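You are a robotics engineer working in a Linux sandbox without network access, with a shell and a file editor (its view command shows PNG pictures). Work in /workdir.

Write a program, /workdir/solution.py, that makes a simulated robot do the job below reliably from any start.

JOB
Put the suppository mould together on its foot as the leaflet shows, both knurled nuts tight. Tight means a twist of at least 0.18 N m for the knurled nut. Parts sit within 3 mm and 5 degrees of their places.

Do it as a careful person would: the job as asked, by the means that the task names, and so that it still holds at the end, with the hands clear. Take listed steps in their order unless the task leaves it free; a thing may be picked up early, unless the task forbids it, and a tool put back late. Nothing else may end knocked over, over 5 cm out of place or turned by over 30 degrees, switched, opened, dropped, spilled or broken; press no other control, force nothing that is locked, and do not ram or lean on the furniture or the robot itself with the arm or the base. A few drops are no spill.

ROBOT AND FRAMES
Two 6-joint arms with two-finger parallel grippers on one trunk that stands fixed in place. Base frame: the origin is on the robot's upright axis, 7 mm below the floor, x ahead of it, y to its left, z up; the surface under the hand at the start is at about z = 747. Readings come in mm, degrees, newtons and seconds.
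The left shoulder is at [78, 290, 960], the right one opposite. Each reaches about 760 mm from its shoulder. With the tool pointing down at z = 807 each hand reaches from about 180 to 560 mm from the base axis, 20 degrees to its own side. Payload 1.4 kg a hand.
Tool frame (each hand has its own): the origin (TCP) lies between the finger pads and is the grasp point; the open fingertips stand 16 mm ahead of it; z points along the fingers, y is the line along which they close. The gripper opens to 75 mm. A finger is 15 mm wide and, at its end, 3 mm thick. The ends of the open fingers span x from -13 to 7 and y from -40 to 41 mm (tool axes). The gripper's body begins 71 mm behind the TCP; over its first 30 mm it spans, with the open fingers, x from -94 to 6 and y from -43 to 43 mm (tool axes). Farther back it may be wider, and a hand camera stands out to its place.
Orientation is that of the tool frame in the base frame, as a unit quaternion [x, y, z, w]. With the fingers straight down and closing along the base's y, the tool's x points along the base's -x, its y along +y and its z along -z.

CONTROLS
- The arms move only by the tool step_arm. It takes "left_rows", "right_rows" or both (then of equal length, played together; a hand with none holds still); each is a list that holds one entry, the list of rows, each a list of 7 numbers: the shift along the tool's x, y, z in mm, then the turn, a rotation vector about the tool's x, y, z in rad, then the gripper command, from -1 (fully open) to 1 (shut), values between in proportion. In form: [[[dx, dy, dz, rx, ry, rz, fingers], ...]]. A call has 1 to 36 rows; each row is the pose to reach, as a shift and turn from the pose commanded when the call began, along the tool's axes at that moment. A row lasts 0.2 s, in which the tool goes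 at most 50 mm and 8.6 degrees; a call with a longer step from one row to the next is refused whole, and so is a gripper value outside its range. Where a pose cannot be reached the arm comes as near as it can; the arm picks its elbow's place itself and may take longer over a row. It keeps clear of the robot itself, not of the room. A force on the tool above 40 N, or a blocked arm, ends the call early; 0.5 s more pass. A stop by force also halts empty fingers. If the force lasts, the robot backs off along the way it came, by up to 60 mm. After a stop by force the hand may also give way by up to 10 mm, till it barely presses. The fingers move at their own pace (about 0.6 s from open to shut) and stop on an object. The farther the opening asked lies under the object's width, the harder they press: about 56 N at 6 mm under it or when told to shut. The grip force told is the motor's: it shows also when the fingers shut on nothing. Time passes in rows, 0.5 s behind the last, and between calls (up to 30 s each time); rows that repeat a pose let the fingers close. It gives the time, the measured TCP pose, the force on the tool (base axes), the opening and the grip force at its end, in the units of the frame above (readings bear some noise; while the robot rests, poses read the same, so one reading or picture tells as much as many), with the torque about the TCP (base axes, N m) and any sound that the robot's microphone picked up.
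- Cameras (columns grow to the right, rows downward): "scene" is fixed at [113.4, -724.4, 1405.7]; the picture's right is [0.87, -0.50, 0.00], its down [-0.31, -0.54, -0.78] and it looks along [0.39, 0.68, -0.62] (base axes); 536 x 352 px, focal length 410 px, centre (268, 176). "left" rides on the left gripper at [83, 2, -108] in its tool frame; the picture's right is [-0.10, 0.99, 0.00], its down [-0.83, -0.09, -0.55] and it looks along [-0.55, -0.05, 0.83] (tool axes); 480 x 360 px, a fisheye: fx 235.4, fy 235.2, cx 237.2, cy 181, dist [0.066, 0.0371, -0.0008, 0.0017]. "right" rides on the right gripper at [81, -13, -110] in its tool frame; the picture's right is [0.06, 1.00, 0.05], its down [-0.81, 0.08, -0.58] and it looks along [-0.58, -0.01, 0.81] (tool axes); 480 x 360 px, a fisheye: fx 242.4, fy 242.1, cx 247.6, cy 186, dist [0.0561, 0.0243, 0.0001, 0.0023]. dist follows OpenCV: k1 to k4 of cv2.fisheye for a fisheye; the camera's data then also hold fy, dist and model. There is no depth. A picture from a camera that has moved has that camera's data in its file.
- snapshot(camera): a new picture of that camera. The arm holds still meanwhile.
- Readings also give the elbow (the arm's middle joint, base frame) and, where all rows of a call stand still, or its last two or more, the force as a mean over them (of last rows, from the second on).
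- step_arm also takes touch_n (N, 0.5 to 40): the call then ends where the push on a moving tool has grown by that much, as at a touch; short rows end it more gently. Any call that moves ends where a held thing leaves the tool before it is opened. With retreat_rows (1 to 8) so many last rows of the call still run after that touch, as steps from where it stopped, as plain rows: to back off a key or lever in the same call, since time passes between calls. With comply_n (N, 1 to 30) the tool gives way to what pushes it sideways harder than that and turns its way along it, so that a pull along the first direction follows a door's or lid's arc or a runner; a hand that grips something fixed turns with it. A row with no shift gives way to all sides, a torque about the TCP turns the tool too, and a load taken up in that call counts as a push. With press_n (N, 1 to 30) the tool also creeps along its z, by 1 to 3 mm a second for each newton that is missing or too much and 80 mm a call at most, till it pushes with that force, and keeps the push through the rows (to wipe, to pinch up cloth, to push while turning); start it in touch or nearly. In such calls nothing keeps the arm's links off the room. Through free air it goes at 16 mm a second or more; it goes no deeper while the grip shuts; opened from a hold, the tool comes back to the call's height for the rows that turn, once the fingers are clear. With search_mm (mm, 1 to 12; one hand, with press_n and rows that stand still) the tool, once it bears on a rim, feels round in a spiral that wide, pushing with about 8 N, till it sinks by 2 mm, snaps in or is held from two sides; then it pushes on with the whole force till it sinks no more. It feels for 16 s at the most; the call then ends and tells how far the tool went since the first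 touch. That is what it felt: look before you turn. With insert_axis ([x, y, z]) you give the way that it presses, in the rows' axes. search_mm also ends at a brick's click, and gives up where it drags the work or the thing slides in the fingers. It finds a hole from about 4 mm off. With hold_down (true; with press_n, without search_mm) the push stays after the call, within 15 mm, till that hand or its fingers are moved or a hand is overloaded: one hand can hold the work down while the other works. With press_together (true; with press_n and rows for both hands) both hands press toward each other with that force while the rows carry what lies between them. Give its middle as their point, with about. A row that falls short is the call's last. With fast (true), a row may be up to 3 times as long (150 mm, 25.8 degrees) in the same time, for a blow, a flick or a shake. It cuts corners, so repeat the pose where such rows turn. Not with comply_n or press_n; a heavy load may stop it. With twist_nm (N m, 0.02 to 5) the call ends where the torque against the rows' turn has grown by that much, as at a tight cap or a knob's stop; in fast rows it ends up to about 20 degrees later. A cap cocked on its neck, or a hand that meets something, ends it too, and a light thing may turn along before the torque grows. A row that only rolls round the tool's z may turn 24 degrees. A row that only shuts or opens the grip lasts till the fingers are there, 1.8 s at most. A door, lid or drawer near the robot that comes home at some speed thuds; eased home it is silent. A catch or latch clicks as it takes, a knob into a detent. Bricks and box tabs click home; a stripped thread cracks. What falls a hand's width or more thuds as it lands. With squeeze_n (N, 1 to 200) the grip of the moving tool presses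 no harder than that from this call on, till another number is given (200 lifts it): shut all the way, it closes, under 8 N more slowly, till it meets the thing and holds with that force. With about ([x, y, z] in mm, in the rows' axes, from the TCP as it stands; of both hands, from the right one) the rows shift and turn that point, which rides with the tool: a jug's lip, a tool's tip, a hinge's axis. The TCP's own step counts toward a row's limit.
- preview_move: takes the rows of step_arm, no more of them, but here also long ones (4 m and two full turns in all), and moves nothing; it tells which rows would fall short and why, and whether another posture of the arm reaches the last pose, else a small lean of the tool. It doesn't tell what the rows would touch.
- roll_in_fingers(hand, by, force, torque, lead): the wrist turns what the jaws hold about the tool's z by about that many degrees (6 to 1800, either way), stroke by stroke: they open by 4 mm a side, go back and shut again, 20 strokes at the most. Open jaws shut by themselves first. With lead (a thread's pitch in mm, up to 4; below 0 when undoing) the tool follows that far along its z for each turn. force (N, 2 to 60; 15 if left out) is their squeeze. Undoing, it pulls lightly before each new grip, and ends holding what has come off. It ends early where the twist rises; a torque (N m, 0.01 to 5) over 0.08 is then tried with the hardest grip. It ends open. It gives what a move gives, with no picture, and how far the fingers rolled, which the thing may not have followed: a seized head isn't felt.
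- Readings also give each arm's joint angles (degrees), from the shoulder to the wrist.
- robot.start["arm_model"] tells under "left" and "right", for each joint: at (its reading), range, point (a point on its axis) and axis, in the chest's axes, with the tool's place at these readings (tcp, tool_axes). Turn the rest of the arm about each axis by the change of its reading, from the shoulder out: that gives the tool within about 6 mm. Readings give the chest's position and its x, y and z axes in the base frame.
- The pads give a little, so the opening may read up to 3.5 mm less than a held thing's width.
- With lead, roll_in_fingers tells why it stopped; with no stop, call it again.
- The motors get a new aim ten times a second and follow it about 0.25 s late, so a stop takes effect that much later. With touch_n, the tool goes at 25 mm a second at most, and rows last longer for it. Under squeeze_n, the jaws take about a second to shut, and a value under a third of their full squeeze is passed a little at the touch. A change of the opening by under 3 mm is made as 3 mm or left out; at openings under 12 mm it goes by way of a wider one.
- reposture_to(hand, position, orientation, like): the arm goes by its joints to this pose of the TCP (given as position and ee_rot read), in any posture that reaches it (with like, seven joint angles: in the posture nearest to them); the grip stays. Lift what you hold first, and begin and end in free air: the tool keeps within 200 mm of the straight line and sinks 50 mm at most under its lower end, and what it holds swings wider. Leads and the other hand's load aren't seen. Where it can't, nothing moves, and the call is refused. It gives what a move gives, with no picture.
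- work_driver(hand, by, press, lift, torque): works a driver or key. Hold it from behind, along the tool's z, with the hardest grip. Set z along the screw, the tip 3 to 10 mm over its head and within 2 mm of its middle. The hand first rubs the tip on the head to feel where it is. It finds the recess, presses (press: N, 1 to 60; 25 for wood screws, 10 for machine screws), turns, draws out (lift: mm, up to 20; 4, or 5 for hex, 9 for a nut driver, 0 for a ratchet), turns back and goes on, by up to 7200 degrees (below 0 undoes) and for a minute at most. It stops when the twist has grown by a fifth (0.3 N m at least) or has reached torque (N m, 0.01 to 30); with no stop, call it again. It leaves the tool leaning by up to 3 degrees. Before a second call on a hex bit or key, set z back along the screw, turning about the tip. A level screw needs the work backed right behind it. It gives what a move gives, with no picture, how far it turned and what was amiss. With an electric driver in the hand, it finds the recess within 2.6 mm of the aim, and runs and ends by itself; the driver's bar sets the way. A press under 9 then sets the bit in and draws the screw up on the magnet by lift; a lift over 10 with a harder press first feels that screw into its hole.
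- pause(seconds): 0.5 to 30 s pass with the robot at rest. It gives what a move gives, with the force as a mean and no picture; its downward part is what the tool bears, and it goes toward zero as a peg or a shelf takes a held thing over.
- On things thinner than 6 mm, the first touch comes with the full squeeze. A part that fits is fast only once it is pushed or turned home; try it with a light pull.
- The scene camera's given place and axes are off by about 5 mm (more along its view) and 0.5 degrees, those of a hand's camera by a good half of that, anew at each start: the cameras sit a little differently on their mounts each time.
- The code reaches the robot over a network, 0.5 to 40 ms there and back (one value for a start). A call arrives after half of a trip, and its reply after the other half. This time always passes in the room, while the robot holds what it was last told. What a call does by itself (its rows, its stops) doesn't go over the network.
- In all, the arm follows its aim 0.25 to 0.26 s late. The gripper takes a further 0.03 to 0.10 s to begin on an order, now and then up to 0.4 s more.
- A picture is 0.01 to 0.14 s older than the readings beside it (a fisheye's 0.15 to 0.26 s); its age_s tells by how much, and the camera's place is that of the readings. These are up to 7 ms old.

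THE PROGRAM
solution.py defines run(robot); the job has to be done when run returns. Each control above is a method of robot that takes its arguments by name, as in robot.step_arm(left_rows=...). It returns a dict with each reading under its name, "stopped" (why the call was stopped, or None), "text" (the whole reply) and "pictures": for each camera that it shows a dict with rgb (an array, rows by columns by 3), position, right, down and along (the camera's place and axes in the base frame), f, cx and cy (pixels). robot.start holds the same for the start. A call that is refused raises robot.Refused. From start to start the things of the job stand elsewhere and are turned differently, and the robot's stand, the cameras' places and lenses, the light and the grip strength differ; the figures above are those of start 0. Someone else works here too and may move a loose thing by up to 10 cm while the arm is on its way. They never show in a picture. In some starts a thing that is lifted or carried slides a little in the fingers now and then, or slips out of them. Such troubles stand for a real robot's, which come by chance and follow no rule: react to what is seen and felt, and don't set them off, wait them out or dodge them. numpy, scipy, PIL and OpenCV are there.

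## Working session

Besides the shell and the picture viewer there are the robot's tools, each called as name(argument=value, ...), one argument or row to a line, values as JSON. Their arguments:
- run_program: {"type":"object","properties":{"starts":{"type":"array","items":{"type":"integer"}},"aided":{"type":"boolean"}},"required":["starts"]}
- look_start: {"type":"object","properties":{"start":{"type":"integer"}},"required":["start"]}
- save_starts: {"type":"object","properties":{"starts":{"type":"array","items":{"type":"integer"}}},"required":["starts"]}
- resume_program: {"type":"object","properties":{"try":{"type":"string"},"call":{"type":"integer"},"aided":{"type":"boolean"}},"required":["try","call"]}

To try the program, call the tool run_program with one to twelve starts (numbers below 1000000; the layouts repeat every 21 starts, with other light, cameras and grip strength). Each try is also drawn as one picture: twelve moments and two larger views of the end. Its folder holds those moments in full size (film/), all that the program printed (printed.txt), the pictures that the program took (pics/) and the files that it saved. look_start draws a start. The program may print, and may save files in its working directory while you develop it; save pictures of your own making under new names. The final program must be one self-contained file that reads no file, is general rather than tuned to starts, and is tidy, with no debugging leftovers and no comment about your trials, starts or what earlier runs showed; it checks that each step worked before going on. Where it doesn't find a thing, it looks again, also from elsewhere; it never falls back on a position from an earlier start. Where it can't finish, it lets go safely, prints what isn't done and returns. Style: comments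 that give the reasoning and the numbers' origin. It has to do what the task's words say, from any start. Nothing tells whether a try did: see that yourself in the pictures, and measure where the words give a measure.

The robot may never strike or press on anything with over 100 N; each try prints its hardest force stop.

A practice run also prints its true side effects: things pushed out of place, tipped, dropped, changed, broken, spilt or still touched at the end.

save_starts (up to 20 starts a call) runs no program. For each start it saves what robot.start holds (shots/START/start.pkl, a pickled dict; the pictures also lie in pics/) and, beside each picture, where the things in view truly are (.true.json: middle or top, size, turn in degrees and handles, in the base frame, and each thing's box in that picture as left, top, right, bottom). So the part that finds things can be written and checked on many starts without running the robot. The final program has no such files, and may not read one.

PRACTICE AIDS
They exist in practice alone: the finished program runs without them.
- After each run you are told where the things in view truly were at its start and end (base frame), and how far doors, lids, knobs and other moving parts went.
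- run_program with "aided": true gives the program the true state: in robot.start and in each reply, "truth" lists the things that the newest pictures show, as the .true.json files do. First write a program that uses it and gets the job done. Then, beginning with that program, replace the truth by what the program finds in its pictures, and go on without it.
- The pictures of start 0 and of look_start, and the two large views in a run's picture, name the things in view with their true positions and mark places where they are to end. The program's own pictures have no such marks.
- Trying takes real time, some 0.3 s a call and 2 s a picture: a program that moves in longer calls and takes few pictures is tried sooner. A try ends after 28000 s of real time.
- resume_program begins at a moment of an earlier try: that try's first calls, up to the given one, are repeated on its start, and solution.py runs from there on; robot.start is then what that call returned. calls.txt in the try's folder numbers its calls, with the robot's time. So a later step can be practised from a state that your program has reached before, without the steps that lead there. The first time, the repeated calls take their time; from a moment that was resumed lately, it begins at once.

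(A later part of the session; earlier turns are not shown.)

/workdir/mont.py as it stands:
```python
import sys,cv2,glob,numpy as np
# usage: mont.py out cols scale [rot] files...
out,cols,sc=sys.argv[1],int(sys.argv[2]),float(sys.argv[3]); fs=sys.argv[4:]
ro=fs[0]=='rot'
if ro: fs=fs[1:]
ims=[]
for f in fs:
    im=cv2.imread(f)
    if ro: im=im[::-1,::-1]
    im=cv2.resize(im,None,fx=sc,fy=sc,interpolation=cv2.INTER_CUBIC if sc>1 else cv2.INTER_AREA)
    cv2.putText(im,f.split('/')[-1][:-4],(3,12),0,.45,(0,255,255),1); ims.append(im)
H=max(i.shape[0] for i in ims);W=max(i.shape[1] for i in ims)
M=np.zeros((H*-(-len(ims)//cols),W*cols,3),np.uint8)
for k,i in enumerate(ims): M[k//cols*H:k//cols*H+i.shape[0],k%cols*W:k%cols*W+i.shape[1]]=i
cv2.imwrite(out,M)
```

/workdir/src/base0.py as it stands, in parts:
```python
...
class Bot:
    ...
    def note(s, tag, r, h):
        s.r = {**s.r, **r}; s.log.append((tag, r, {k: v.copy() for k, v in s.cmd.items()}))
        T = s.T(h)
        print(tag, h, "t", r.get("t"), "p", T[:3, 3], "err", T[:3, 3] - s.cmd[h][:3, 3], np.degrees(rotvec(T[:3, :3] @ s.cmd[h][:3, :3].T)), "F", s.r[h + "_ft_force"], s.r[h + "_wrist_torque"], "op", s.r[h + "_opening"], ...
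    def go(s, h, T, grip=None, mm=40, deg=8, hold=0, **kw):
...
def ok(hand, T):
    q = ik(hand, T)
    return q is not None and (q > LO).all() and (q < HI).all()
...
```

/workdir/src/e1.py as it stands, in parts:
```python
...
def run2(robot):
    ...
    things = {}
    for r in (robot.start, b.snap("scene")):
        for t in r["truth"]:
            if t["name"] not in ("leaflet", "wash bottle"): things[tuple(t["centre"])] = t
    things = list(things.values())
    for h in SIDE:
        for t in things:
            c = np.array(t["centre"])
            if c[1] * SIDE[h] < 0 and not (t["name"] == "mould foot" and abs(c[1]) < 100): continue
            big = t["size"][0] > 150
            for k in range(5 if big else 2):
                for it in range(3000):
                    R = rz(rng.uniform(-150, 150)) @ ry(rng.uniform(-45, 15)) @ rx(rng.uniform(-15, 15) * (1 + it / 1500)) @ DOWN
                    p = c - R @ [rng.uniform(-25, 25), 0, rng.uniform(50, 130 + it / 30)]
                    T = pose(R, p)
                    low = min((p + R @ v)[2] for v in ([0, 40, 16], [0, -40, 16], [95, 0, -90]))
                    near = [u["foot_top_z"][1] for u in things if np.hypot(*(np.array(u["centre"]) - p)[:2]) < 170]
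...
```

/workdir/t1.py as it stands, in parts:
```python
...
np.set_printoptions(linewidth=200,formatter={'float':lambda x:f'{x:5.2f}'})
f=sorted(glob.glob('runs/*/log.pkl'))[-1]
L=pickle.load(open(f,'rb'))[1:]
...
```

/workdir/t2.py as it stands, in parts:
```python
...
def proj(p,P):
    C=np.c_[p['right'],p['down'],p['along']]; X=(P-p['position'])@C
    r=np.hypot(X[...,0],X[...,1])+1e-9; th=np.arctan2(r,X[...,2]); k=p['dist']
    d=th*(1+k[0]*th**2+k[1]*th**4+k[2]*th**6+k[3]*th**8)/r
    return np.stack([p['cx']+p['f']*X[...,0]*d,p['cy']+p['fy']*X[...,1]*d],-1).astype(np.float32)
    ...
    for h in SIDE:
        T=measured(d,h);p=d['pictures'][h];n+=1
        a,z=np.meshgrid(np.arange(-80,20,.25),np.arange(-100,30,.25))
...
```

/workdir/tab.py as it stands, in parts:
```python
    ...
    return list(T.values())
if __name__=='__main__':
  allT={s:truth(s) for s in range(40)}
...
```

View /workdir/v/a.png

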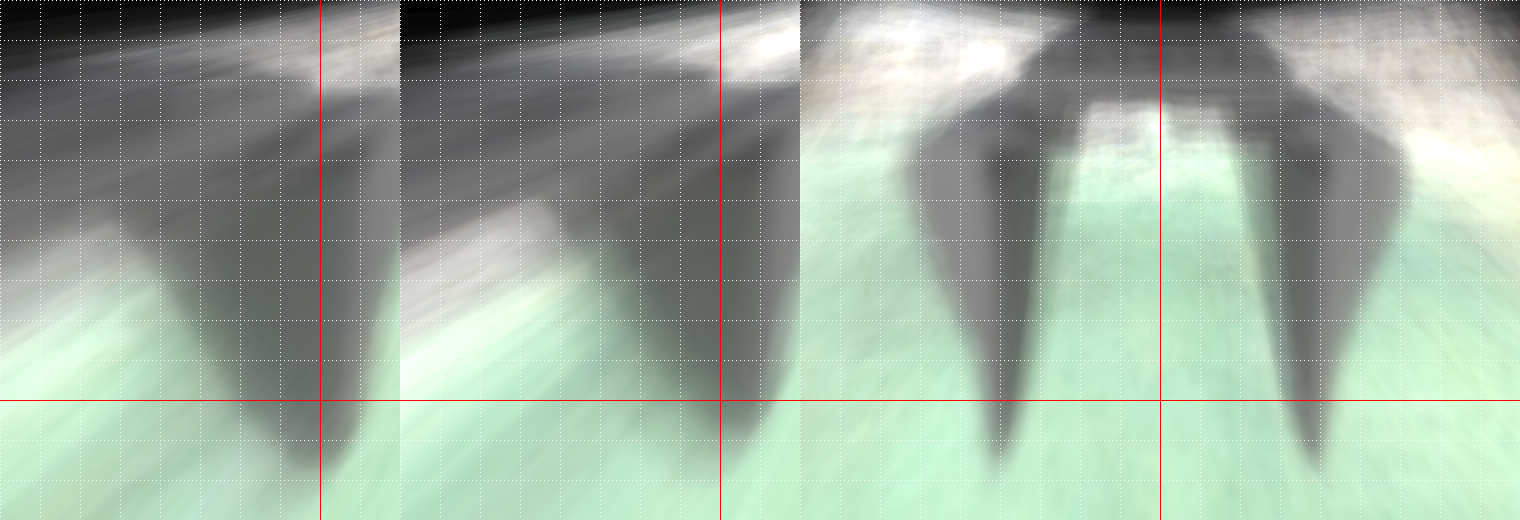

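View /workdir/v/b.png

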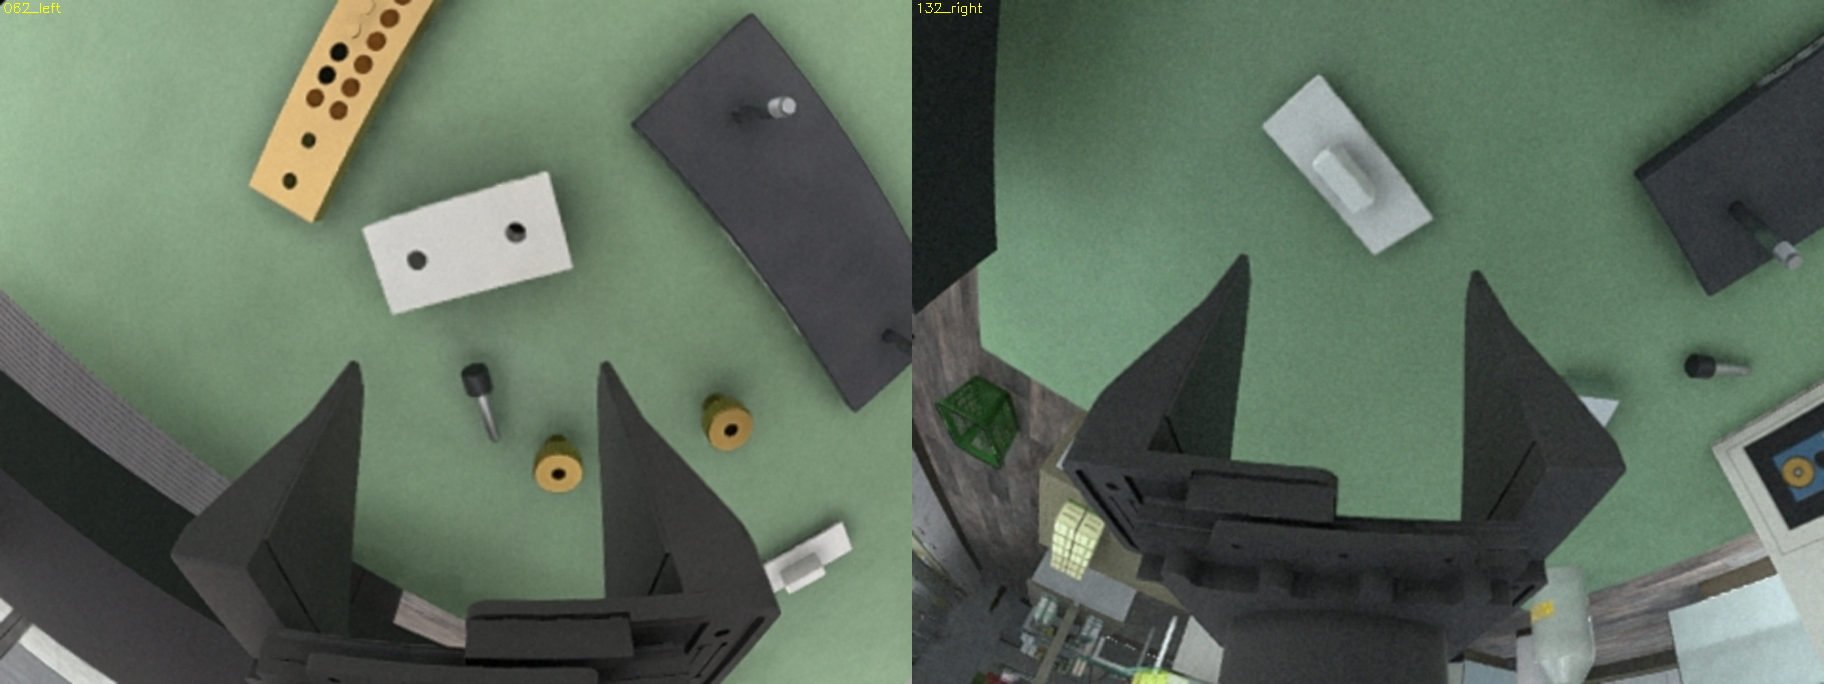

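```bash
cd /workdir; cat > src/a_geom.py <<'E'
import itertools

import cv2
import numpy as np
from scipy import ndimage
from scipy.spatial.transform import Rotation

# ----------------------------------------------------------------------------------------------
# Poses (4 x 4 matrices, mm and degrees) and the arms' kinematics
# ----------------------------------------------------------------------------------------------

X, Y, Z = np.eye(3)
DOWN = np.diag([-1.0, 1.0, -1.0])       # fingers straight down, closing along the base's y
SIDE = {"left": 1.0, "right": -1.0}


def rot(vector):
    return Rotation.from_rotvec(vector).as_matrix()


def rotvec(R):
    return Rotation.from_matrix(R).as_rotvec()


def rx(deg):
    c, s = np.cos(np.radians(deg)), np.sin(np.radians(deg))
    return np.array([[1, 0, 0], [0, c, -s], [0, s, c]])


def ry(deg):
    c, s = np.cos(np.radians(deg)), np.sin(np.radians(deg))
    return np.array([[c, 0, s], [0, 1, 0], [-s, 0, c]])


def rz(deg):
    c, s = np.cos(np.radians(deg)), np.sin(np.radians(deg))
    return np.array([[c, -s, 0], [s, c, 0], [0, 0, 1]])


def pose(R=np.eye(3), p=(0, 0, 0)):
    T = np.eye(4)
    T[:3, :3], T[:3, 3] = R, p
    return T


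def shift(v):
    return pose(p=v)


def inv(T):
    return pose(T[:3, :3].T, -T[:3, :3].T @ T[:3, 3])


def apply(T, points):
    return np.asarray(points, float) @ T[:3, :3].T + T[:3, 3]


def norm(v):
    return np.sqrt(np.sum(np.square(v), axis=-1))


def unit(v):
    return v / (norm(v)[..., None] + 1e-12)


def angle(R):
    return np.degrees(np.arccos(np.clip((np.trace(R[:3, :3]) - 1) / 2, -1, 1)))


def angle_between(a, b):
    return np.degrees(np.arccos(np.clip(unit(a) @ unit(b), -1, 1)))


def heading(v):
    return np.degrees(np.arctan2(v[1], v[0]))


def wrap(deg, period=360.0):
    return (deg + period / 2) % period - period / 2


def turned_about(R, point):
    """The motion that turns by R about a fixed point."""
    return pose(R, point - R @ point)


def nudged(T, d):
    """T shifted by d[:3] and turned about its own origin by the rotation vector d[3:] (outer axes)."""
    return pose(rot(d[3:]) @ T[:3, :3], T[:3, 3] + d[:3])


def gap(T, U):
    """The d for which nudged(U, d) is T."""
    return np.r_[T[:3, 3] - U[:3, 3], rotvec(T[:3, :3] @ U[:3, :3].T)]


def aligned(a, b):
    """The smallest rotation that takes direction a to direction b."""
    return rot(unit(np.cross(a, b)) * np.radians(angle_between(a, b)))


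# The links as robot.start["arm_model"] gives them. The last two axes meet, which makes the
# inverse kinematics closed-form. Angles here are those of the right arm; the left one is mirrored.
SHOULDER = {hand: np.array([60.0, 300.0 * side, 960.0]) for hand, side in SIDE.items()}
SHOULDER_OUT, UPPER_ARM, FOREARM, FOREARM_BEND, WRIST = 20.0, 264.0, 252.2, 103.76, 74.0
WRIST_TO_TCP = np.array([44.0, 0.0, 166.3])


def forward(hand, q):
    pitch = 90 - q[1] - q[2] - q[3]
    rises = np.radians([90 - q[1], FOREARM_BEND - q[1] - q[2], pitch])
    links = np.array([UPPER_ARM, FOREARM, WRIST])
    wrist = SHOULDER[hand] + rz(q[0]) @ [SHOULDER_OUT + links @ np.cos(rises), 0, links @ np.sin(rises)]
    R = rz(q[0]) @ ry(-90 - pitch) @ DOWN @ rx(q[4] - 90) @ rz(q[5])
    return pose(R, wrist + R @ WRIST_TO_TCP)


def joints(hand, T):
    """The six joint angles for a tool pose, elbow up; None beyond the arm's length."""
    wrist = T[:3, 3] - T[:3, :3] @ WRIST_TO_TCP - SHOULDER[hand]
    swing = heading(wrist)
    x, _, z = (rz(-swing) @ T[:3, :3]).T
    pitch = np.arctan2(z[0], -z[2]) - np.pi / 2
    c, s = np.cos(pitch), np.sin(pitch)
    roll = np.arctan2(x[1] * (c * z[0] + s * z[2]) - z[1] * (c * x[0] + s * x[2]), s * x[0] - c * x[2])
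    out, up = np.hypot(wrist[0], wrist[1]) - SHOULDER_OUT - WRIST * c, wrist[2] - WRIST * s
    span = np.hypot(out, up)
    cosine = (UPPER_ARM ** 2 + span ** 2 - FOREARM ** 2) / (2 * UPPER_ARM * span)
    if abs(cosine) > 1:
        return None
    rise = np.arctan2(up, out) + np.arccos(cosine)
    fall = np.arctan2(up - UPPER_ARM * np.sin(rise), out - UPPER_ARM * np.cos(rise))
    rise, fall, pitch, roll, side = np.degrees([rise, fall, pitch, roll, np.arcsin(min(max(z[1], -1), 1))])
    return np.array([swing, 90 - rise, FOREARM_BEND - 90 + rise - fall, 90 - FOREARM_BEND + fall - pitch,
                     90 - side, roll])


def reading(reply, hand):
    """The tool's pose as the motors tell it."""
    return pose(Rotation.from_quat(reply[hand + "_ee_rot"]).as_matrix(), reply[hand + "_position"])


E
cat > src/b_shapes.py <<'E'
# ----------------------------------------------------------------------------------------------
# Shapes: solids that hide and obstruct, and the edges that a camera sees of them
# ----------------------------------------------------------------------------------------------

class Shape:
    """A thing as boxes and upright cylinders. Every edge sample has a point, a direction, the normals
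    of the two faces that meet there, and a weight each as an outline and as a crease."""

    def __init__(self):
        self.boxes, self.cylinders, self.cones = [], [], []
        self.samples = np.zeros((0, 14))
        self.tags, self.cone_tags = [], []  #DEV

    def edge(self, points, along, n1, n2, outline, crease):
        columns = [np.broadcast_to(np.asarray(v, float), points.shape) for v in (points, along, n1, n2)]
        if outline or crease:
            self.samples = np.vstack([self.samples, np.hstack(columns + [np.tile([outline, crease], (len(points), 1))])])
            self.tags += [len(set(self.tags))] * len(points)  #DEV
        return self

    def line(self, a, b, n1, n2, outline=1.0, crease=1.0, step=3.0):
        a, b = np.array(a, float), np.array(b, float)
        n = max(2, int(norm(b - a) / step))
        return self.edge(a + np.outer((np.arange(n) + .5) / n, b - a), unit(b - a), n1, n2, outline, crease)

    def rectangle(self, hx, hy, z, face, outline=1.0, crease=1.0, wall=1.0):
        for s in (-1, 1):
            self.line((-hx, s * hy, z), (hx, s * hy, z), face * Z, wall * s * Y, outline, crease)
            self.line((s * hx, -hy, z), (s * hx, hy, z), face * Z, wall * s * X, outline, crease, step=2.0)
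        return self

    def circle(self, x, y, z, r, face, outline=1.0, crease=1.0, wall=1.0, n=16):
        a = np.arange(n) * 2 * np.pi / n
        out = np.c_[np.cos(a), np.sin(a), 0 * a]
        return self.edge([x, y, z] + r * out, np.cross(Z, out), face * Z, wall * out, outline, crease)

    def box(self, hx, hy, z0, z1, top=(1.0, 1.0), bottom=(1.0, 0.0), upright=1.0):
        self.boxes.append((hx, hy, z0, z1))
        for sx, sy in itertools.product((-1, 1), repeat=2):
            self.line((sx * hx, sy * hy, z0), (sx * hx, sy * hy, z1), sx * X, sy * Y, upright, 0.0)
        return self.rectangle(hx, hy, z1, 1, *top).rectangle(hx, hy, z0, -1, *bottom)

    def cylinder(self, x, z0, z1, r0, r1=None, weight=1.0):
        r1 = r0 if r1 is None else r1
        self.cylinders.append((x, z0, z1, min(r0, r1)))
        n = max(2, int((z1 - z0) / 1.5))
        for t in (np.arange(n) + .5) / n:
            self.cones.append((x, z0 + t * (z1 - z0), r0 + t * (r1 - r0), (r1 - r0) / (z1 - z0), weight))
        self.cone_tags += [100 + len(self.cylinders)] * n  #DEV
        return self

    def edges(self, eye):
        """Points, directions and weights of the edges as seen from eye; weight 0 where they face away."""
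        S = self.samples
        sight = eye - S[:, :3]
        faces = (np.sum(sight * S[:, 6:9], 1) > 0).astype(int) + (np.sum(sight * S[:, 9:12], 1) > 0)
        points, along, weights = [S[:, :3]], [S[:, 3:6]], [(faces == 1) * S[:, 12] + (faces == 2) * S[:, 13]]
        if self.cones:
            x, z, r, slope, weight = np.array(self.cones).T
            towards = np.arctan2(eye[1], eye[0] - x)
            cosine = (r + slope * (eye[2] - z)) / (np.hypot(eye[0] - x, eye[1]) + 1e-9)
            for s in (-1, 1):
                a = towards + s * np.arccos(np.clip(cosine, -1, 1))
                out = np.c_[np.cos(a), np.sin(a), 0 * a]
                points.append(np.c_[x, 0 * x, z] + r[:, None] * out)
                along.append(unit(Z + slope[:, None] * out))
                weights.append(weight * (abs(cosine) < .9))
        return np.vstack(points), np.vstack(along), np.concatenate(weights)

    def hides(self, eye, points, grow):
        """Whether the solids, grown by so many mm, lie between eye and each point."""
        d = points - eye
        d = np.where(abs(d) < 1e-9, 1e-9, d)
        hidden = np.zeros(len(points), bool)
        for hx, hy, z0, z1 in self.boxes:
            a, b = (np.array([-hx, -hy, z0]) - grow - eye) / d, (np.array([hx, hy, z1]) + grow - eye) / d
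            hidden |= np.maximum(np.minimum(a, b).max(1), 0) < np.minimum(np.maximum(a, b).min(1), 1)
        for x, z0, z1, r in self.cylinders:
            e = eye[:2] - [x, 0]
            dd = np.sum(d[:, :2] ** 2, 1)
            mid = -(d[:, :2] @ e) / dd
            half = np.sqrt(np.maximum(mid ** 2 - (e @ e - (r + grow) ** 2) / dd, 0))
            a, b = (z0 - grow - eye[2]) / d[:, 2], (z1 + grow - eye[2]) / d[:, 2]
            enter, leave = np.maximum(mid - half, np.minimum(a, b)), np.minimum(mid + half, np.maximum(a, b))
            hidden |= np.maximum(enter, 0) < np.minimum(leave, 1)
        return hidden


E
cat > dev.py <<'E'
"""loads the source parts into one namespace for offline work"""
import glob,pickle,sys,os
def load(ns,upto='z'):
    for f in sorted(glob.glob('/workdir/src/[a-z]_*.py')):
        if os.path.basename(f)[0]<=upto: exec(compile(open(f).read(),f,'exec'),ns)
    ns['np'].set_printoptions(precision=2,suppress=True,linewidth=180)
E
cat > ba.py <<'E'
# offline bundle adjustment on the data set
from dev import *
load(globals(),'b')
def make(D):
    S={}
    def plate(h,bottom):
        s=Shape().box(D['L'],D['W'],0,h,bottom=(bottom,0),upright=bottom)
        for x in (-1,1):
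            s.circle(x*D['sx'],0,h,D['sr'],1,wall=-1).circle(x*D['px'],0,h,D['pr'],1,wall=-1)
        return s
    S['tip plate']=plate(D['h1'],.2);S['barrel plate']=plate(D['h2'],0)
    S['pouring frame']=plate(D['h3'],.3).rectangle(D['wx'],D['wy'],D['h3'],1,wall=-1)
    f=Shape().box(110,42.5,0,D['fh'],top=(1,0))
    for x in (-1,1):
        f.cylinder(x*D['fsx'],D['fh'],56,D['fr'],weight=.5).cylinder(x*D['fsx'],56,65.5,D['fr2']).circle(x*D['fsx'],0,D['ft'],D['fr3'],1,1,.5,n=12)
    S['mould foot']=f
    S['pin block']=Shape().box(45,22.5,0,34,top=(1,.5)).circle(D['bx'],0,34,D['br'],1,wall=-1).circle(-D['bx'],0,34,D['br'],1,wall=-1)
    S['dust lid']=Shape().box(D['lx'],D['ly'],D['l0'],D['l1'],top=(1,0)).box(D['kx'],D['ky'],D['l1'],26,top=(.3,0),bottom=(0,0),upright=.3)
    S['knurled nut']=Shape().cylinder(0,0,D['n0'],D['nr0']).cylinder(0,D['n0'],28,D['nr']).circle(0,0,D['n1'],D['nrt'],1,n=32).circle(0,0,D['n0'],D['nr'],-1,1,0,n=32).circle(0,0,0,D['nr0'],-1,1,0).circle(0,0,D['n1'],D['nh'],1,wall=-1)
    S['guide pin']=Shape().cylinder(0,D['p0'],D['p1'],D['phr']).cylinder(0,6,D['p0'],D['psr'],weight=.5).cylinder(0,0,6,D['ptr'],D['psr'],weight=.5).circle(0,0,D['p1'],D['phr'],1,1,0,n=24).circle(0,0,D['p0'],D['phr'],-1,1,0,n=24).circle(0,0,0,D['ptr'],-1,1,0,n=8)
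    return S
D0=dict(L=92,W=22,sx=76,sr=4.5,px=54,pr=4.5,h1=14,h2=18.1,h3=10,wx=39,wy=14.5,fh=12.5,fsx=76,fr=4,fr2=4,ft=67.5,fr3=3.2,bx=25,br=4.5,lx=44,ly=19.3,l0=6,l1=9,kx=15.5,ky=6.5,n0=16,nr0=9,nr=14,nrt=13.5,n1=29,nh=4,p0=36.5,p1=52,phr=8,psr=4,ptr=2)
HGT={'tip plate':14,'barrel plate':18,'pouring frame':10,'mould foot':67.5,'pin block':34,'dust lid':26,'knurled nut':29,'guide pin':52}
class V:
    def __init__(s,r,h):
        p=r['pictures'][h]; s.p=p; s.h=h; s.T=reading(r,h); s.op=r[h+'_opening']
        R=Rotation.from_matrix(np.c_[p['right'],p['down'],p['along']]).as_matrix()
        s.C0=pose(R,p['position']); s.C=s.C0.copy(); s.M=inv(s.T)@s.C0; s.q=joints(h,s.T)
        L=np.log(p['rgb'].astype(np.float32)+25)
        s.im=cv2.GaussianBlur(np.dstack([L.mean(2),L[...,0]-L[...,1],(L[...,2]-L[...,1])*.8]),(0,0),.6)
        m=np.zeros((360,480),np.uint8);o=s.op/2
        for y in (-1,1):
            P=[(7,y*o,17),(7,y*(o+3),17),(-3,y*o,17),(7,y*(o+23),-45),(7,y*(o+26),-62),(7,y*o,-71),(-70,y*o,-71),(-70,y*(o+26),-71),(7,y*(o+26),-71)]
            P=np.array(P,float);P=np.vstack([(a+b)/2 for a in P for b in P])
            cv2.fillConvexPoly(m,cv2.convexHull(s.proj(apply(inv(s.M),P)).astype(np.int32)),1)
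        P=np.array([(x,y,z) for x in (7,-60) for y in np.linspace(-55,55,5) for z in (-58,-130)])
        cv2.fillConvexPoly(m,cv2.convexHull(s.proj(apply(inv(s.M),P)).astype(np.int32)),1)
        s.mask=cv2.dilate(m,np.ones((21,21)));s.mask[:3]=s.mask[-3:]=1;s.mask[:,:3]=s.mask[:,-3:]=1
    def proj(s,P):
        p=s.p;r=np.hypot(P[...,0],P[...,1])+1e-9; th=np.arctan2(r,P[...,2]); k=p['dist'];t=th*th
        d=th*(1+t*(k[0]+t*(k[1]+t*(k[2]+t*k[3]))))/r
        return np.stack([p['cx']+p['f']*P[...,0]*d,p['cy']+p['fy']*P[...,1]*d],-1)
    def free(s,uv):
        i=np.clip(np.round(uv).astype(int),0,[479,359]); return s.mask[i[...,1],i[...,0]]==0
def samp(im,uv): return cv2.remap(im,uv.astype(np.float32),None,cv2.INTER_LINEAR,borderMode=cv2.BORDER_REPLICATE)
def gather(v,objs,S,sc):
    out=[]
    for k,(n,T) in enumerate(objs):
        P,A,w=S[n].edges(apply(inv(T),v.C[:3,3])/sc)
        Pw=apply(T,P*sc);Aw=A@T[:3,:3].T
        Pc=apply(inv(v.C),Pw);uv=v.proj(Pc);ok=(w>0)&v.free(uv)&(Pc[:,2]>.3*norm(Pc))
        if ok.sum()<8: continue
        idx=np.nonzero(ok)[0]
        for k2,(n2,T2) in enumerate(objs):
            idx=idx[~S[n2].hides(apply(inv(T2),v.C[:3,3])/sc,apply(inv(T2),Pw[idx])/sc,-.3 if k2==k else 2)]
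        if len(idx)<8: continue
        t=v.proj(apply(inv(v.C),Pw[idx]+Aw[idx]*.1))-uv[idx]
        ww=w[idx]*np.minimum(1,norm(t)*10/1.2)
        t=unit(t)
        out.append(dict(k=k,idx=idx,P=Pw[idx],uv=uv[idx],n=np.c_[-t[:,1],t[:,0]],w=ww))
    return out
def match(v,uv,n,rng):
    d=np.arange(-rng-1,rng+1.01,.5);t=np.c_[n[:,1],-n[:,0]]
    pr=sum(samp(v.im,uv[:,None]+n[:,None]*d[None,:,None]+t[:,None]*o) for o in (-.8,0,.8))/3
    g=norm(pr[:,2:]-pr[:,:-2]);d=d[1:-1]
    pk=(g[:,1:-1]>=g[:,:-2])&(g[:,1:-1]>g[:,2:])&(g[:,1:-1]>.035)
    sc=pk*np.sqrt(g[:,1:-1])*np.exp(-.5*(d[1:-1]/(rng*.7))**2)
    i=sc.argmax(1)+1;r=np.arange(len(uv));a,b,c=g[r,i-1],g[r,i],g[r,i+1]
    return d[i]+.25*(a-c)/np.minimum(a-2*b+c,-1e-6)*(sc.max(1)>0),(sc.max(1)>0)*np.minimum(b/.12,1)
def coarse(v,objs,S,sc):
    G=gather(v,objs,S,sc)
    if not G: return
    P=apply(inv(v.C),np.vstack([g['P'] for g in G]))[::3];n=np.vstack([g['n'] for g in G])[::3];w=np.concatenate([g['w'] for g in G])[::3]
    im=cv2.GaussianBlur(v.im,(0,0),2);gx=cv2.Sobel(im,-1,1,0)/8;gy=cv2.Sobel(im,-1,0,1)/8
    a=np.radians(np.arange(-7,7.1,.5));rv=np.array(list(itertools.product(a,a,np.radians(np.arange(-4.5,4.6,1.5)))))
    uv=v.proj(np.einsum('kij,nj->kni',rot(rv),P))
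    e=norm(samp(gx,uv)*n[None,:,:1]+samp(gy,uv)*n[None,:,1:])
    s=((np.minimum(e,.08)*v.free(uv)+.02*~v.free(uv))*w).sum(1);v.C=v.C@pose(rot(rv[s.argmax()]).T)
def dpoint(v,P,n):
    Ci=inv(v.C);u=v.proj(apply(Ci,P))
    return np.stack([np.sum((v.proj(apply(Ci,P+e*.01))-u)*n,1)/.01 for e in np.eye(3)],1)
def draw(v,objs,S,sc,k=3):
    im=cv2.resize(v.p['rgb'][...,::-1],None,fx=k,fy=k,interpolation=cv2.INTER_CUBIC)
    for g in gather(v,objs,S,sc):
        for u in g['uv']: cv2.circle(im,tuple(np.round((u+.5)*k-.5).astype(int)),1 if k>2 else 0,(0,0,255),-1)
    return im
def setup(run):
    L=pickle.load(open(run+'/log.pkl','rb'));things={}
    for e in L:
        for t in e[1].get('truth',[]):
            if t['name'] in HGT: things.setdefault(tuple(t['centre']),t)
    things=list(things.values())
    sc=np.mean([t['size'][0]/{'mould foot':220,'tip plate':184}[t['name']] for t in things if t['name'] in('mould foot','tip plate')])
    objs=[(t['name'],pose(rz(t['yaw']),np.array(t['centre'])-Z*HGT[t['name']]*sc/2)) for t in things if t['tilt']<5]
    z=np.mean([T[2,3] for n,T in objs])
    for n,T in objs: T[2,3]=z
    views=[]
    for i,e in enumerate(L):
        if e[0]=='snap':
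            for h in e[1]['pictures']:
                if h!='scene':
                    v=V(e[1],h);v.qc=joints(h,L[i-1][2][h]);v.qprev=joints(h,reading(L[i-2][1],h));views.append(v)
    return things,objs,views,sc,z
def solve(objs,views,sc,D,keys,sched,free_obj=True,T0=None):
    no,nv,nk=len(objs),len(views),len(keys);N=6*nv+3*no+nk
    for rng in sched:
        S=make(D);SK=[make({**D,k:D[k]+.01}) for k in keys]
        H=np.zeros((N,N));b=np.zeros(N);res=[]
        for i,v in enumerate(views):
            v.n=0;v.H=np.zeros((6,6));v.tot=0
            for g in gather(v,objs,S,sc):
                r,st=match(v,g['uv'],g['n'],rng);w=g['w']*st/(1+(r/(rng*.25))**2)**2/.3**2/3
                J=dpoint(v,g['P'],g['n']);n,T=objs[g['k']]
                cols=[-J,-np.cross(g['P']-v.C[:3,3],J),J[:,:2]*free_obj,np.cross(g['P']-T[:3,3],J)[:,2:]*free_obj]
                eye=apply(inv(T),v.C[:3,3])/sc
                cols+=[np.sum((apply(T,s[n].edges(eye)[0][g['idx']]*sc)-g['P'])*J,1)[:,None]/.01 if len(s[n].samples)==len(S[n].samples) and len(s[n].cones)==len(S[n].cones) else J[:,:1]*0 for s in SK]
                A=np.hstack(cols);ix=np.r_[6*i+np.arange(6),6*nv+3*g['k']+np.arange(3),6*nv+3*no+np.arange(nk)].astype(int)
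                h=A.T@(A*w[:,None]);H[np.ix_(ix,ix)]+=h;b[ix]+=A.T@(w*r);res+=list(r[st>.5]);v.n+=(g['w']*(st>0)*(abs(r)<.8)).sum();v.tot+=g['w'].sum();v.H+=h[:6,:6]
            W=1/np.r_[[10]*3,[.07]*3]**2;ix=6*i+np.arange(6);H[ix,ix]+=W;b[ix]-=W*gap(v.C,v.C0)
        for k,(n,T) in enumerate(objs):
            W=1/np.array([.3,.3,.005])**2*(1 if n!='guide pin' else .01);ix=6*nv+3*k+np.arange(3);H[ix,ix]+=W;b[ix]-=W*gap(T,T0[k])[[0,1,5]]
        ix=6*nv+3*no+np.arange(nk);H[ix,ix]+=1
        d=np.linalg.solve(H,b)
        for i,v in enumerate(views): v.C=nudged(v.C,d[6*i:6*i+6])
        for k,(n,T) in enumerate(objs):
            e=d[6*nv+3*k:];objs[k]=(n,nudged(T,np.array([e[0],e[1],0,0,0,e[2]])))
        for j,k in enumerate(keys): D[k]+=d[6*nv+3*no+j]
    return np.median(np.abs(res))
if __name__=='__main__':
  for st in sys.argv[1:]:
    things,objs,views,sc,z=setup(f'runs/008_start{st}');D=dict(D0);S=make(D)
    for v in views: coarse(v,objs,S,sc)
    T0=[T.copy() for n,T in objs]
    solve(objs,views,sc,D,[],[10,10,8,8,6,6,4,4,3,3],False,T0)
    views=[v for v in views if v.n>.45*v.tot and v.n>40]
    for t in things:
        if t['name']=='guide pin':
            best=[]
            for a in range(0,360,6):
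                R=rz(a)@ry(83.3);T=pose(R,np.array(t['centre'])-R[:,2]*26*sc);T[2,3]=z+(6.4-26*np.cos(np.radians(83.3)))*sc;s=0
                for v in views:
                    if norm(v.C[:3,3]-T[:3,3])<260:
                        for g in gather(v,[('guide pin',T)],S,sc): r,w=match(v,g['uv'],g['n'],2);s+=(w*g['w']).sum()
                best.append((s,a,T))
            s,a,T=max(best,key=lambda x:x[0]);objs.append(('guide pin',T));T0.append(T.copy())
    m=solve(objs,views,sc,D,list(D),[4,4,3,3,2,2,2],True,T0)
    print(st,'scale',round(sc,4),'views',len(views),'median res',round(m,3),' '.join(f'{k}={x:.2f}' for k,x in D.items()))
    S=make(D)
    for i,v in enumerate(views): cv2.imwrite(f'v/ba{st}_{i:02d}.png',draw(v,objs,S,sc)[::-1,::-1])
    pickle.dump((objs,[dict(h=v.h,T=v.T,M=v.M,C=v.C,C0=v.C0,H=v.H,q=v.q,qc=v.qc,qprev=v.qprev,op=v.op,n=v.n,tot=v.tot,p=v.p) for v in views],sc,z,D),open(f'v/ba{st}.pkl','wb'))
E
export OMP_NUM_THREADS=1 OPENBLAS_NUM_THREADS=1; time (python3 ba.py 8 0 4 > v/o1.txt 2>&1 & python3 ba.py 2 14 7 > v/o2.txt 2>&1; wait); cat v/o1.txt v/o2.txt
```

```text
8 scale 1.0594 views 41 median res 0.242 L=92.00 W=22.20 sx=77.86 sr=4.01 px=53.91 pr=3.77 h1=13.78 h2=14.11 h3=8.34 wx=41.66 wy=14.79 fh=12.50 fsx=77.78 fr=3.82 fr2=3.58 ft=65.55 fr3=2.57 bx=23.98 br=4.29 lx=44.08 ly=19.18 l0=5.45 l1=6.50 kx=15.77 ky=4.81 n0=16.00 nr0=8.42 nr=14.05 nrt=13.18 n1=27.69 nh=3.60 p0=35.33 p1=47.83 phr=7.54 psr=4.16 ptr=5.17
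0 scale 0.9406 views 44 median res 0.23 L=92.56 W=22.37 sx=78.21 sr=3.49 px=54.14 pr=3.26 h1=13.36 h2=14.73 h3=7.79 wx=41.37 wy=14.31 fh=12.50 fsx=77.92 fr=3.76 fr2=3.92 ft=65.38 fr3=2.87 bx=23.96 br=4.13 lx=43.83 ly=19.00 l0=6.56 l1=8.70 kx=15.48 ky=5.21 n0=16.00 nr0=7.90 nr=13.73 nrt=13.17 n1=28.43 nh=3.44 p0=38.38 p1=50.91 phr=7.31 psr=3.18 ptr=1.10
4 scale 0.9578 views 49 median res 0.248 L=92.11 W=22.20 sx=77.95 sr=4.09 px=54.01 pr=3.84 h1=13.10 h2=15.43 h3=8.24 wx=41.71 wy=14.81 fh=12.50 fsx=77.88 fr=3.86 fr2=3.74 ft=66.00 fr3=2.03 bx=25.00 br=4.50 lx=44.16 ly=19.01 l0=6.28 l1=7.77 kx=15.68 ky=5.18 n0=16.00 nr0=8.33 nr=14.09 nrt=13.18 n1=28.12 nh=3.87 p0=35.33 p1=48.23 phr=7.57 psr=3.27 ptr=2.27
2 scale 1.0395 views 46 median res 0.242 L=92.03 W=22.27 sx=77.87 sr=3.96 px=53.88 pr=3.71 h1=14.28 h2=14.50 h3=8.92 wx=41.62 wy=14.92 fh=12.50 fsx=78.17 fr=3.90 fr2=3.64 ft=66.58 fr3=2.60 bx=24.04 br=4.48 lx=43.83 ly=18.84 l0=5.86 l1=8.10 kx=14.85 ky=5.67 n0=16.00 nr0=8.22 nr=13.91 nrt=13.10 n1=28.49 nh=3.77 p0=36.91 p1=49.80 phr=7.42 psr=3.57 ptr=1.79
14 scale 1.0422 views 49 median res 0.261 L=92.12 W=22.18 sx=77.94 sr=4.18 px=54.01 pr=3.94 h1=13.29 h2=18.40 h3=9.36 wx=41.77 wy=15.06 fh=12.50 fsx=77.68 fr=3.83 fr2=3.90 ft=66.31 fr3=2.82 bx=23.97 br=4.27 lx=44.11 ly=19.06 l0=6.95 l1=8.50 kx=15.13 ky=5.33 n0=16.00 nr0=8.42 nr=14.02 nrt=13.13 n1=28.16 nh=3.84 p0=36.62 p1=49.40 phr=7.53 psr=3.19 ptr=2.19
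7 scale 0.99 views 49 median res 0.24 L=92.12 W=22.20 sx=77.88 sr=3.95 px=53.94 pr=3.78 h1=12.51 h2=17.46 h3=8.57 wx=41.94 wy=14.97 fh=12.50 fsx=78.02 fr=3.77 fr2=3.81 ft=65.43 fr3=2.90 bx=25.00 br=4.50 lx=44.07 ly=19.12 l0=5.57 l1=7.01 kx=15.70 ky=5.21 n0=16.00 nr0=8.41 nr=14.04 nrt=13.30 n1=27.59 nh=3.65 p0=33.35 p1=49.31 phr=7.53 psr=3.49 ptr=2.37
real	1m44.334s
user	3m13.588s
sys	0m5.238s
```

```bash
cd /workdir; python3 mont.py v/a.png 2 0.65 v/ba8_03.png v/ba8_11.png v/ba8_22.png v/ba8_23.png; cat > t3.py <<'E'
from dev import *
load(globals(),'b')
for st in (8,0):
    objs,V,sc,z,D=pickle.load(open(f'v/ba{st}.pkl','rb'))
    for v in V[::2]:
        Tt=v['C']@inv(v['M']);g=gap(Tt,v['T']);R=v['T'][:3,:3];A=rz(-v['q'][0])
        print(v['h'][0],np.round(v['q']).astype(int),'plane',(A@g[:3]).round(1),np.degrees(A@g[3:]).round(1),'tool',(R.T@g[:3]).round(1),np.degrees(R.T@g[3:]).round(1),int(v['n']),int(v['tot']))
E
python3 t3.py
```

```text
l [-34  20 120  18  68 -66] plane [-0.6 -3.3  1.7] [ 2.3 -0.3 -0.6] tool [ 2.1 -1.1 -2.9] [ 0.  -2.   1.2] 423 557
l [-27  34  96  29  87  28] plane [0.1 0.8 2.3] [ 2.4 -1.  -0.7] tool [-0.4  1.2 -2.1] [-2.3  0.   1.4] 531 575
l [-21  68  35  47  97  30] plane [-1.8  0.4 -1.8] [ 2.5 -2.  -0.3] tool [ 2.3 -0.8  0.6] [-2.7 -0.5  1.8] 423 506
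l [-16  56  55  40 104  19] plane [-1.3 -2.4 -0.8] [ 2.8 -1.1 -0.4] tool [ 0.7 -2.7  0.7] [-2.3  0.2  1.9] 508 599
l [-19  51  74  17  98  13] plane [-1.6 -2.4  0.7] [ 2.8 -1.  -0.1] tool [ 0.2 -2.7 -1.2] [-2.2 -0.2  1.9] 427 555
l [-50  42  72  69  81  99] plane [ 5.  -2.6 -0.2] [ 1.9 -1.2 -1.3] tool [-1.8  5.4 -0.5] [-1.   2.2  1. ] 499 551
l [  7  -4 132  33  92   6] plane [-3.1  3.2  5.3] [ 2.5 -1.4 -0.9] tool [ 1.5  2.8 -6.1] [-2.2 -1.1  1.8] 285 326
l [  7  -4 132  33  92   7] plane [-3.   2.9  5.3] [ 2.5 -1.3 -0.9] tool [ 1.3  2.5 -6.1] [-2.2 -1.   1.7] 319 373
l [  7  -4 132  33  92   7] plane [-3.4  3.7  6. ] [ 2.5 -1.3 -0.8] tool [ 1.6  3.3 -6.9] [-2.2 -1.   1.6] 232 266
r [-23  26 110   6  73 -27] plane [-9.9 -2.8  0.2] [ 1.4 -1.4 -1.9] tool [ 7.3  2.7 -6.8] [ 1.  -1.8  1.8] 237 285
r [-26  46  78  33  58 -49] plane [-8.9 -6.4 -1.9] [ 0.7 -0.7 -1.8] tool [ 9.3  3.8 -4.8] [ 1.3 -1.   1.3] 352 422
r [34 41 83 62 84 71] plane [6.4 6.9 3.1] [-2.2 -2.3 -1.9] tool [ 4.9  8.  -3.1] [-1.8 -2.7  1.9] 453 497
r [ 0 60 44 68 93 70] plane [ 4.3 -2.5 -1.3] [ 3.  -0.8 -3.2] tool [-3.7  3.   2.1] [-1.5  2.2  3.6] 96 145
r [ -1  25 110  58  83 -93] plane [-2.8 -8.5  4.7] [-1.5 -2.  -2.2] tool [ 7.8  4.1 -4.9] [2.2 1.  2.2] 133 154
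r [ 40  24  98  56  88 -12] plane [-5.2  6.   6.8] [-0.7 -2.2 -2.1] tool [ 3.5  7.1 -6.8] [ 1.3 -2.   2. ] 362 399
r [23 59 36 81 97 20] plane [-3.  11.5  3.3] [-1.  -2.7 -1.9] tool [ 6.4  9.3 -4.9] [ 0.3 -2.7  2.2] 479 526
r [ 28  48  58  69  91 -80] plane [-5.6 -3.1  7. ] [-0.5 -1.6 -1.9] tool [ 4.1  4.4 -7.3] [1.7 0.3 1.9] 350 383
r [10 37 79 55 81 94] plane [5.6 4.1 7.1] [-1.3 -1.5 -2. ] tool [ 5.4  6.3 -5.5] [-1.9 -1.4  1.5] 290 325
r [ -6  -4 132  32  88  -6] plane [-7.2  2.3  5.2] [ 0.4 -2.2 -2. ] tool [ 4.7  3.1 -7.2] [ 0.5 -2.2  1.9] 348 436
r [ -6  -4 132  32  87  -6] plane [-6.9  2.1  5.1] [ 0.4 -2.2 -2. ] tool [ 4.5  2.9 -7. ] [ 0.5 -2.2  1.9] 398 484
r [ -6  -4 132  32  87  -6] plane [-6.6  2.   5.1] [ 0.4 -2.1 -2. ] tool [ 4.3  2.8 -6.9] [ 0.5 -2.2  1.9] 355 447
l [-30  16 122  18  69 -63] plane [-9.1  7.9 -8.1] [-3.1  3.2  1.5] tool [-0.1 13.1  6.3] [-2.5  3.7 -1.3] 458 523
l [-23  26 104  34  72 -75] plane [-7.5  4.6 -5.7] [-3.2  3.2  1.7] tool [-0.9  9.4  4.6] [-3.   3.5 -1.4] 384 432
l [-27  30 102  32  69 -47] plane [-8.5  8.7 -5.4] [-3.   3.1  2.1] tool [ 1.5 12.   5.7] [-1.3  4.4 -1.5] 440 502
l [-16  56  58  38 100  36] plane [-4.7  9.  -8.8] [-3.2  4.6  1.1] tool [12.5  3.   3.9] [ 4.2  2.  -3.2] 588 657
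l [-10  49  73  29 108  38] plane [-3.1  7.9 -6.7] [-3.2  4.8  1.1] tool [10.2  3.3  1.6] [ 4.1  1.6 -3.9] 557 655
l [ -26   27   97   44   93 -100] plane [-6.   8.5 -4. ] [-2.5  3.9  2.4] tool [-9.7  5.1  2.1] [-4.   1.3 -3.1] 505 572
l [  7  -4 131  32  92   6] plane [-4.2 -1.4 -1.8] [-3.2  3.9  1.9] tool [ 4.4 -1.9  0.3] [ 2.8  3.5 -3. ] 232 292
l [  7  -4 132  32  92   6] plane [-4.1 -1.2 -2.4] [-3.3  3.8  1.8] tool [ 4.6 -1.7  0.9] [ 2.8  3.4 -3. ] 310 396
l [  7  -4 132  32  92   6] plane [-3.9 -1.3 -2.7] [-3.3  3.8  1.8] tool [ 4.4 -1.7  1.2] [ 2.9  3.4 -3. ] 334 431
r [ 6 47 66 30 82  9] plane [ 0.7 -0.1 -3.4] [ 0.5 -0.3 -1.5] tool [ 1.4 -0.7  3.1] [ 0.4 -0.5  1.4] 341 363
r [14 65 31 62 98 21] plane [ 2.2  0.7 -3.5] [-0.1 -0.5 -1.5] tool [-0.2  1.4  4. ] [ 0.5 -0.6  1.4] 371 386
r [  8  57  50  44  80 -21] plane [-0.4  4.  -4.8] [ 0.2  0.3 -1.4] tool [1.4 4.  4.6] [0.5 0.2 1.4] 461 483
r [-10  37  80  62  93  73] plane [ 2.6 -2.  -1.8] [-0.9 -0.5 -1.3] tool [-2.6  1.9  1.9] [-0.1 -1.   1.4] 172 198
r [ 30  25 105  38  86 -10] plane [-0.   0.8 -0.4] [-0.3  0.2 -1.3] tool [-0.   0.7  0.5] [0.6 0.3 1.2] 379 477
r [-13  50  65  71  98  23] plane [ 1.9  0.8 -3.8] [-0.9 -1.  -1.2] tool [-1.6  2.   3.4] [ 0.4 -1.1  1.4] 188 207
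r [ 23  30  91  59 104 105] plane [ 3.1 -1.9 -0.4] [-1.  -0.3 -1. ] tool [-0.8  3.5  0.8] [-0.3 -1.   1.1] 398 477
r [ 30  61  39  70  76 -39] plane [-1.3  0.8 -3.5] [-0.7  0.6 -1.6] tool [1.5 1.2 3.3] [0.6 0.8 1.6] 534 569
r [19 45 66 51 94 -4] plane [ 0.1  2.2 -2.2] [-0.3 -0.2 -1.7] tool [0.4 2.4 2. ] [ 0.8 -0.   1.6] 485 531
r [  23   56   47   73   92 -106] plane [-1.  -2.5 -2.3] [-0.2  0.7 -1.4] tool [2.1 1.8 2.3] [-0.8  0.1  1.4] 483 546
r [ -7  -3 131  33  87  -7] plane [ 0.7  1.9 -0.3] [ 0.1 -0.  -1.2] tool [-0.8  1.8  0.6] [ 0.4 -0.   1.2] 311 376
r [ -7  -4 132  33  87  -7] plane [ 0.9  1.7 -0.3] [ 0.1  0.  -1.2] tool [-1.   1.6  0.6] [ 0.3 -0.   1.2] 313 371
r [ -7  -4 132  33  87  -7] plane [ 1.3  1.6 -0.2] [ 0.1  0.1 -1.2] tool [-1.3  1.5  0.7] [0.3 0.1 1.2] 320 390
```

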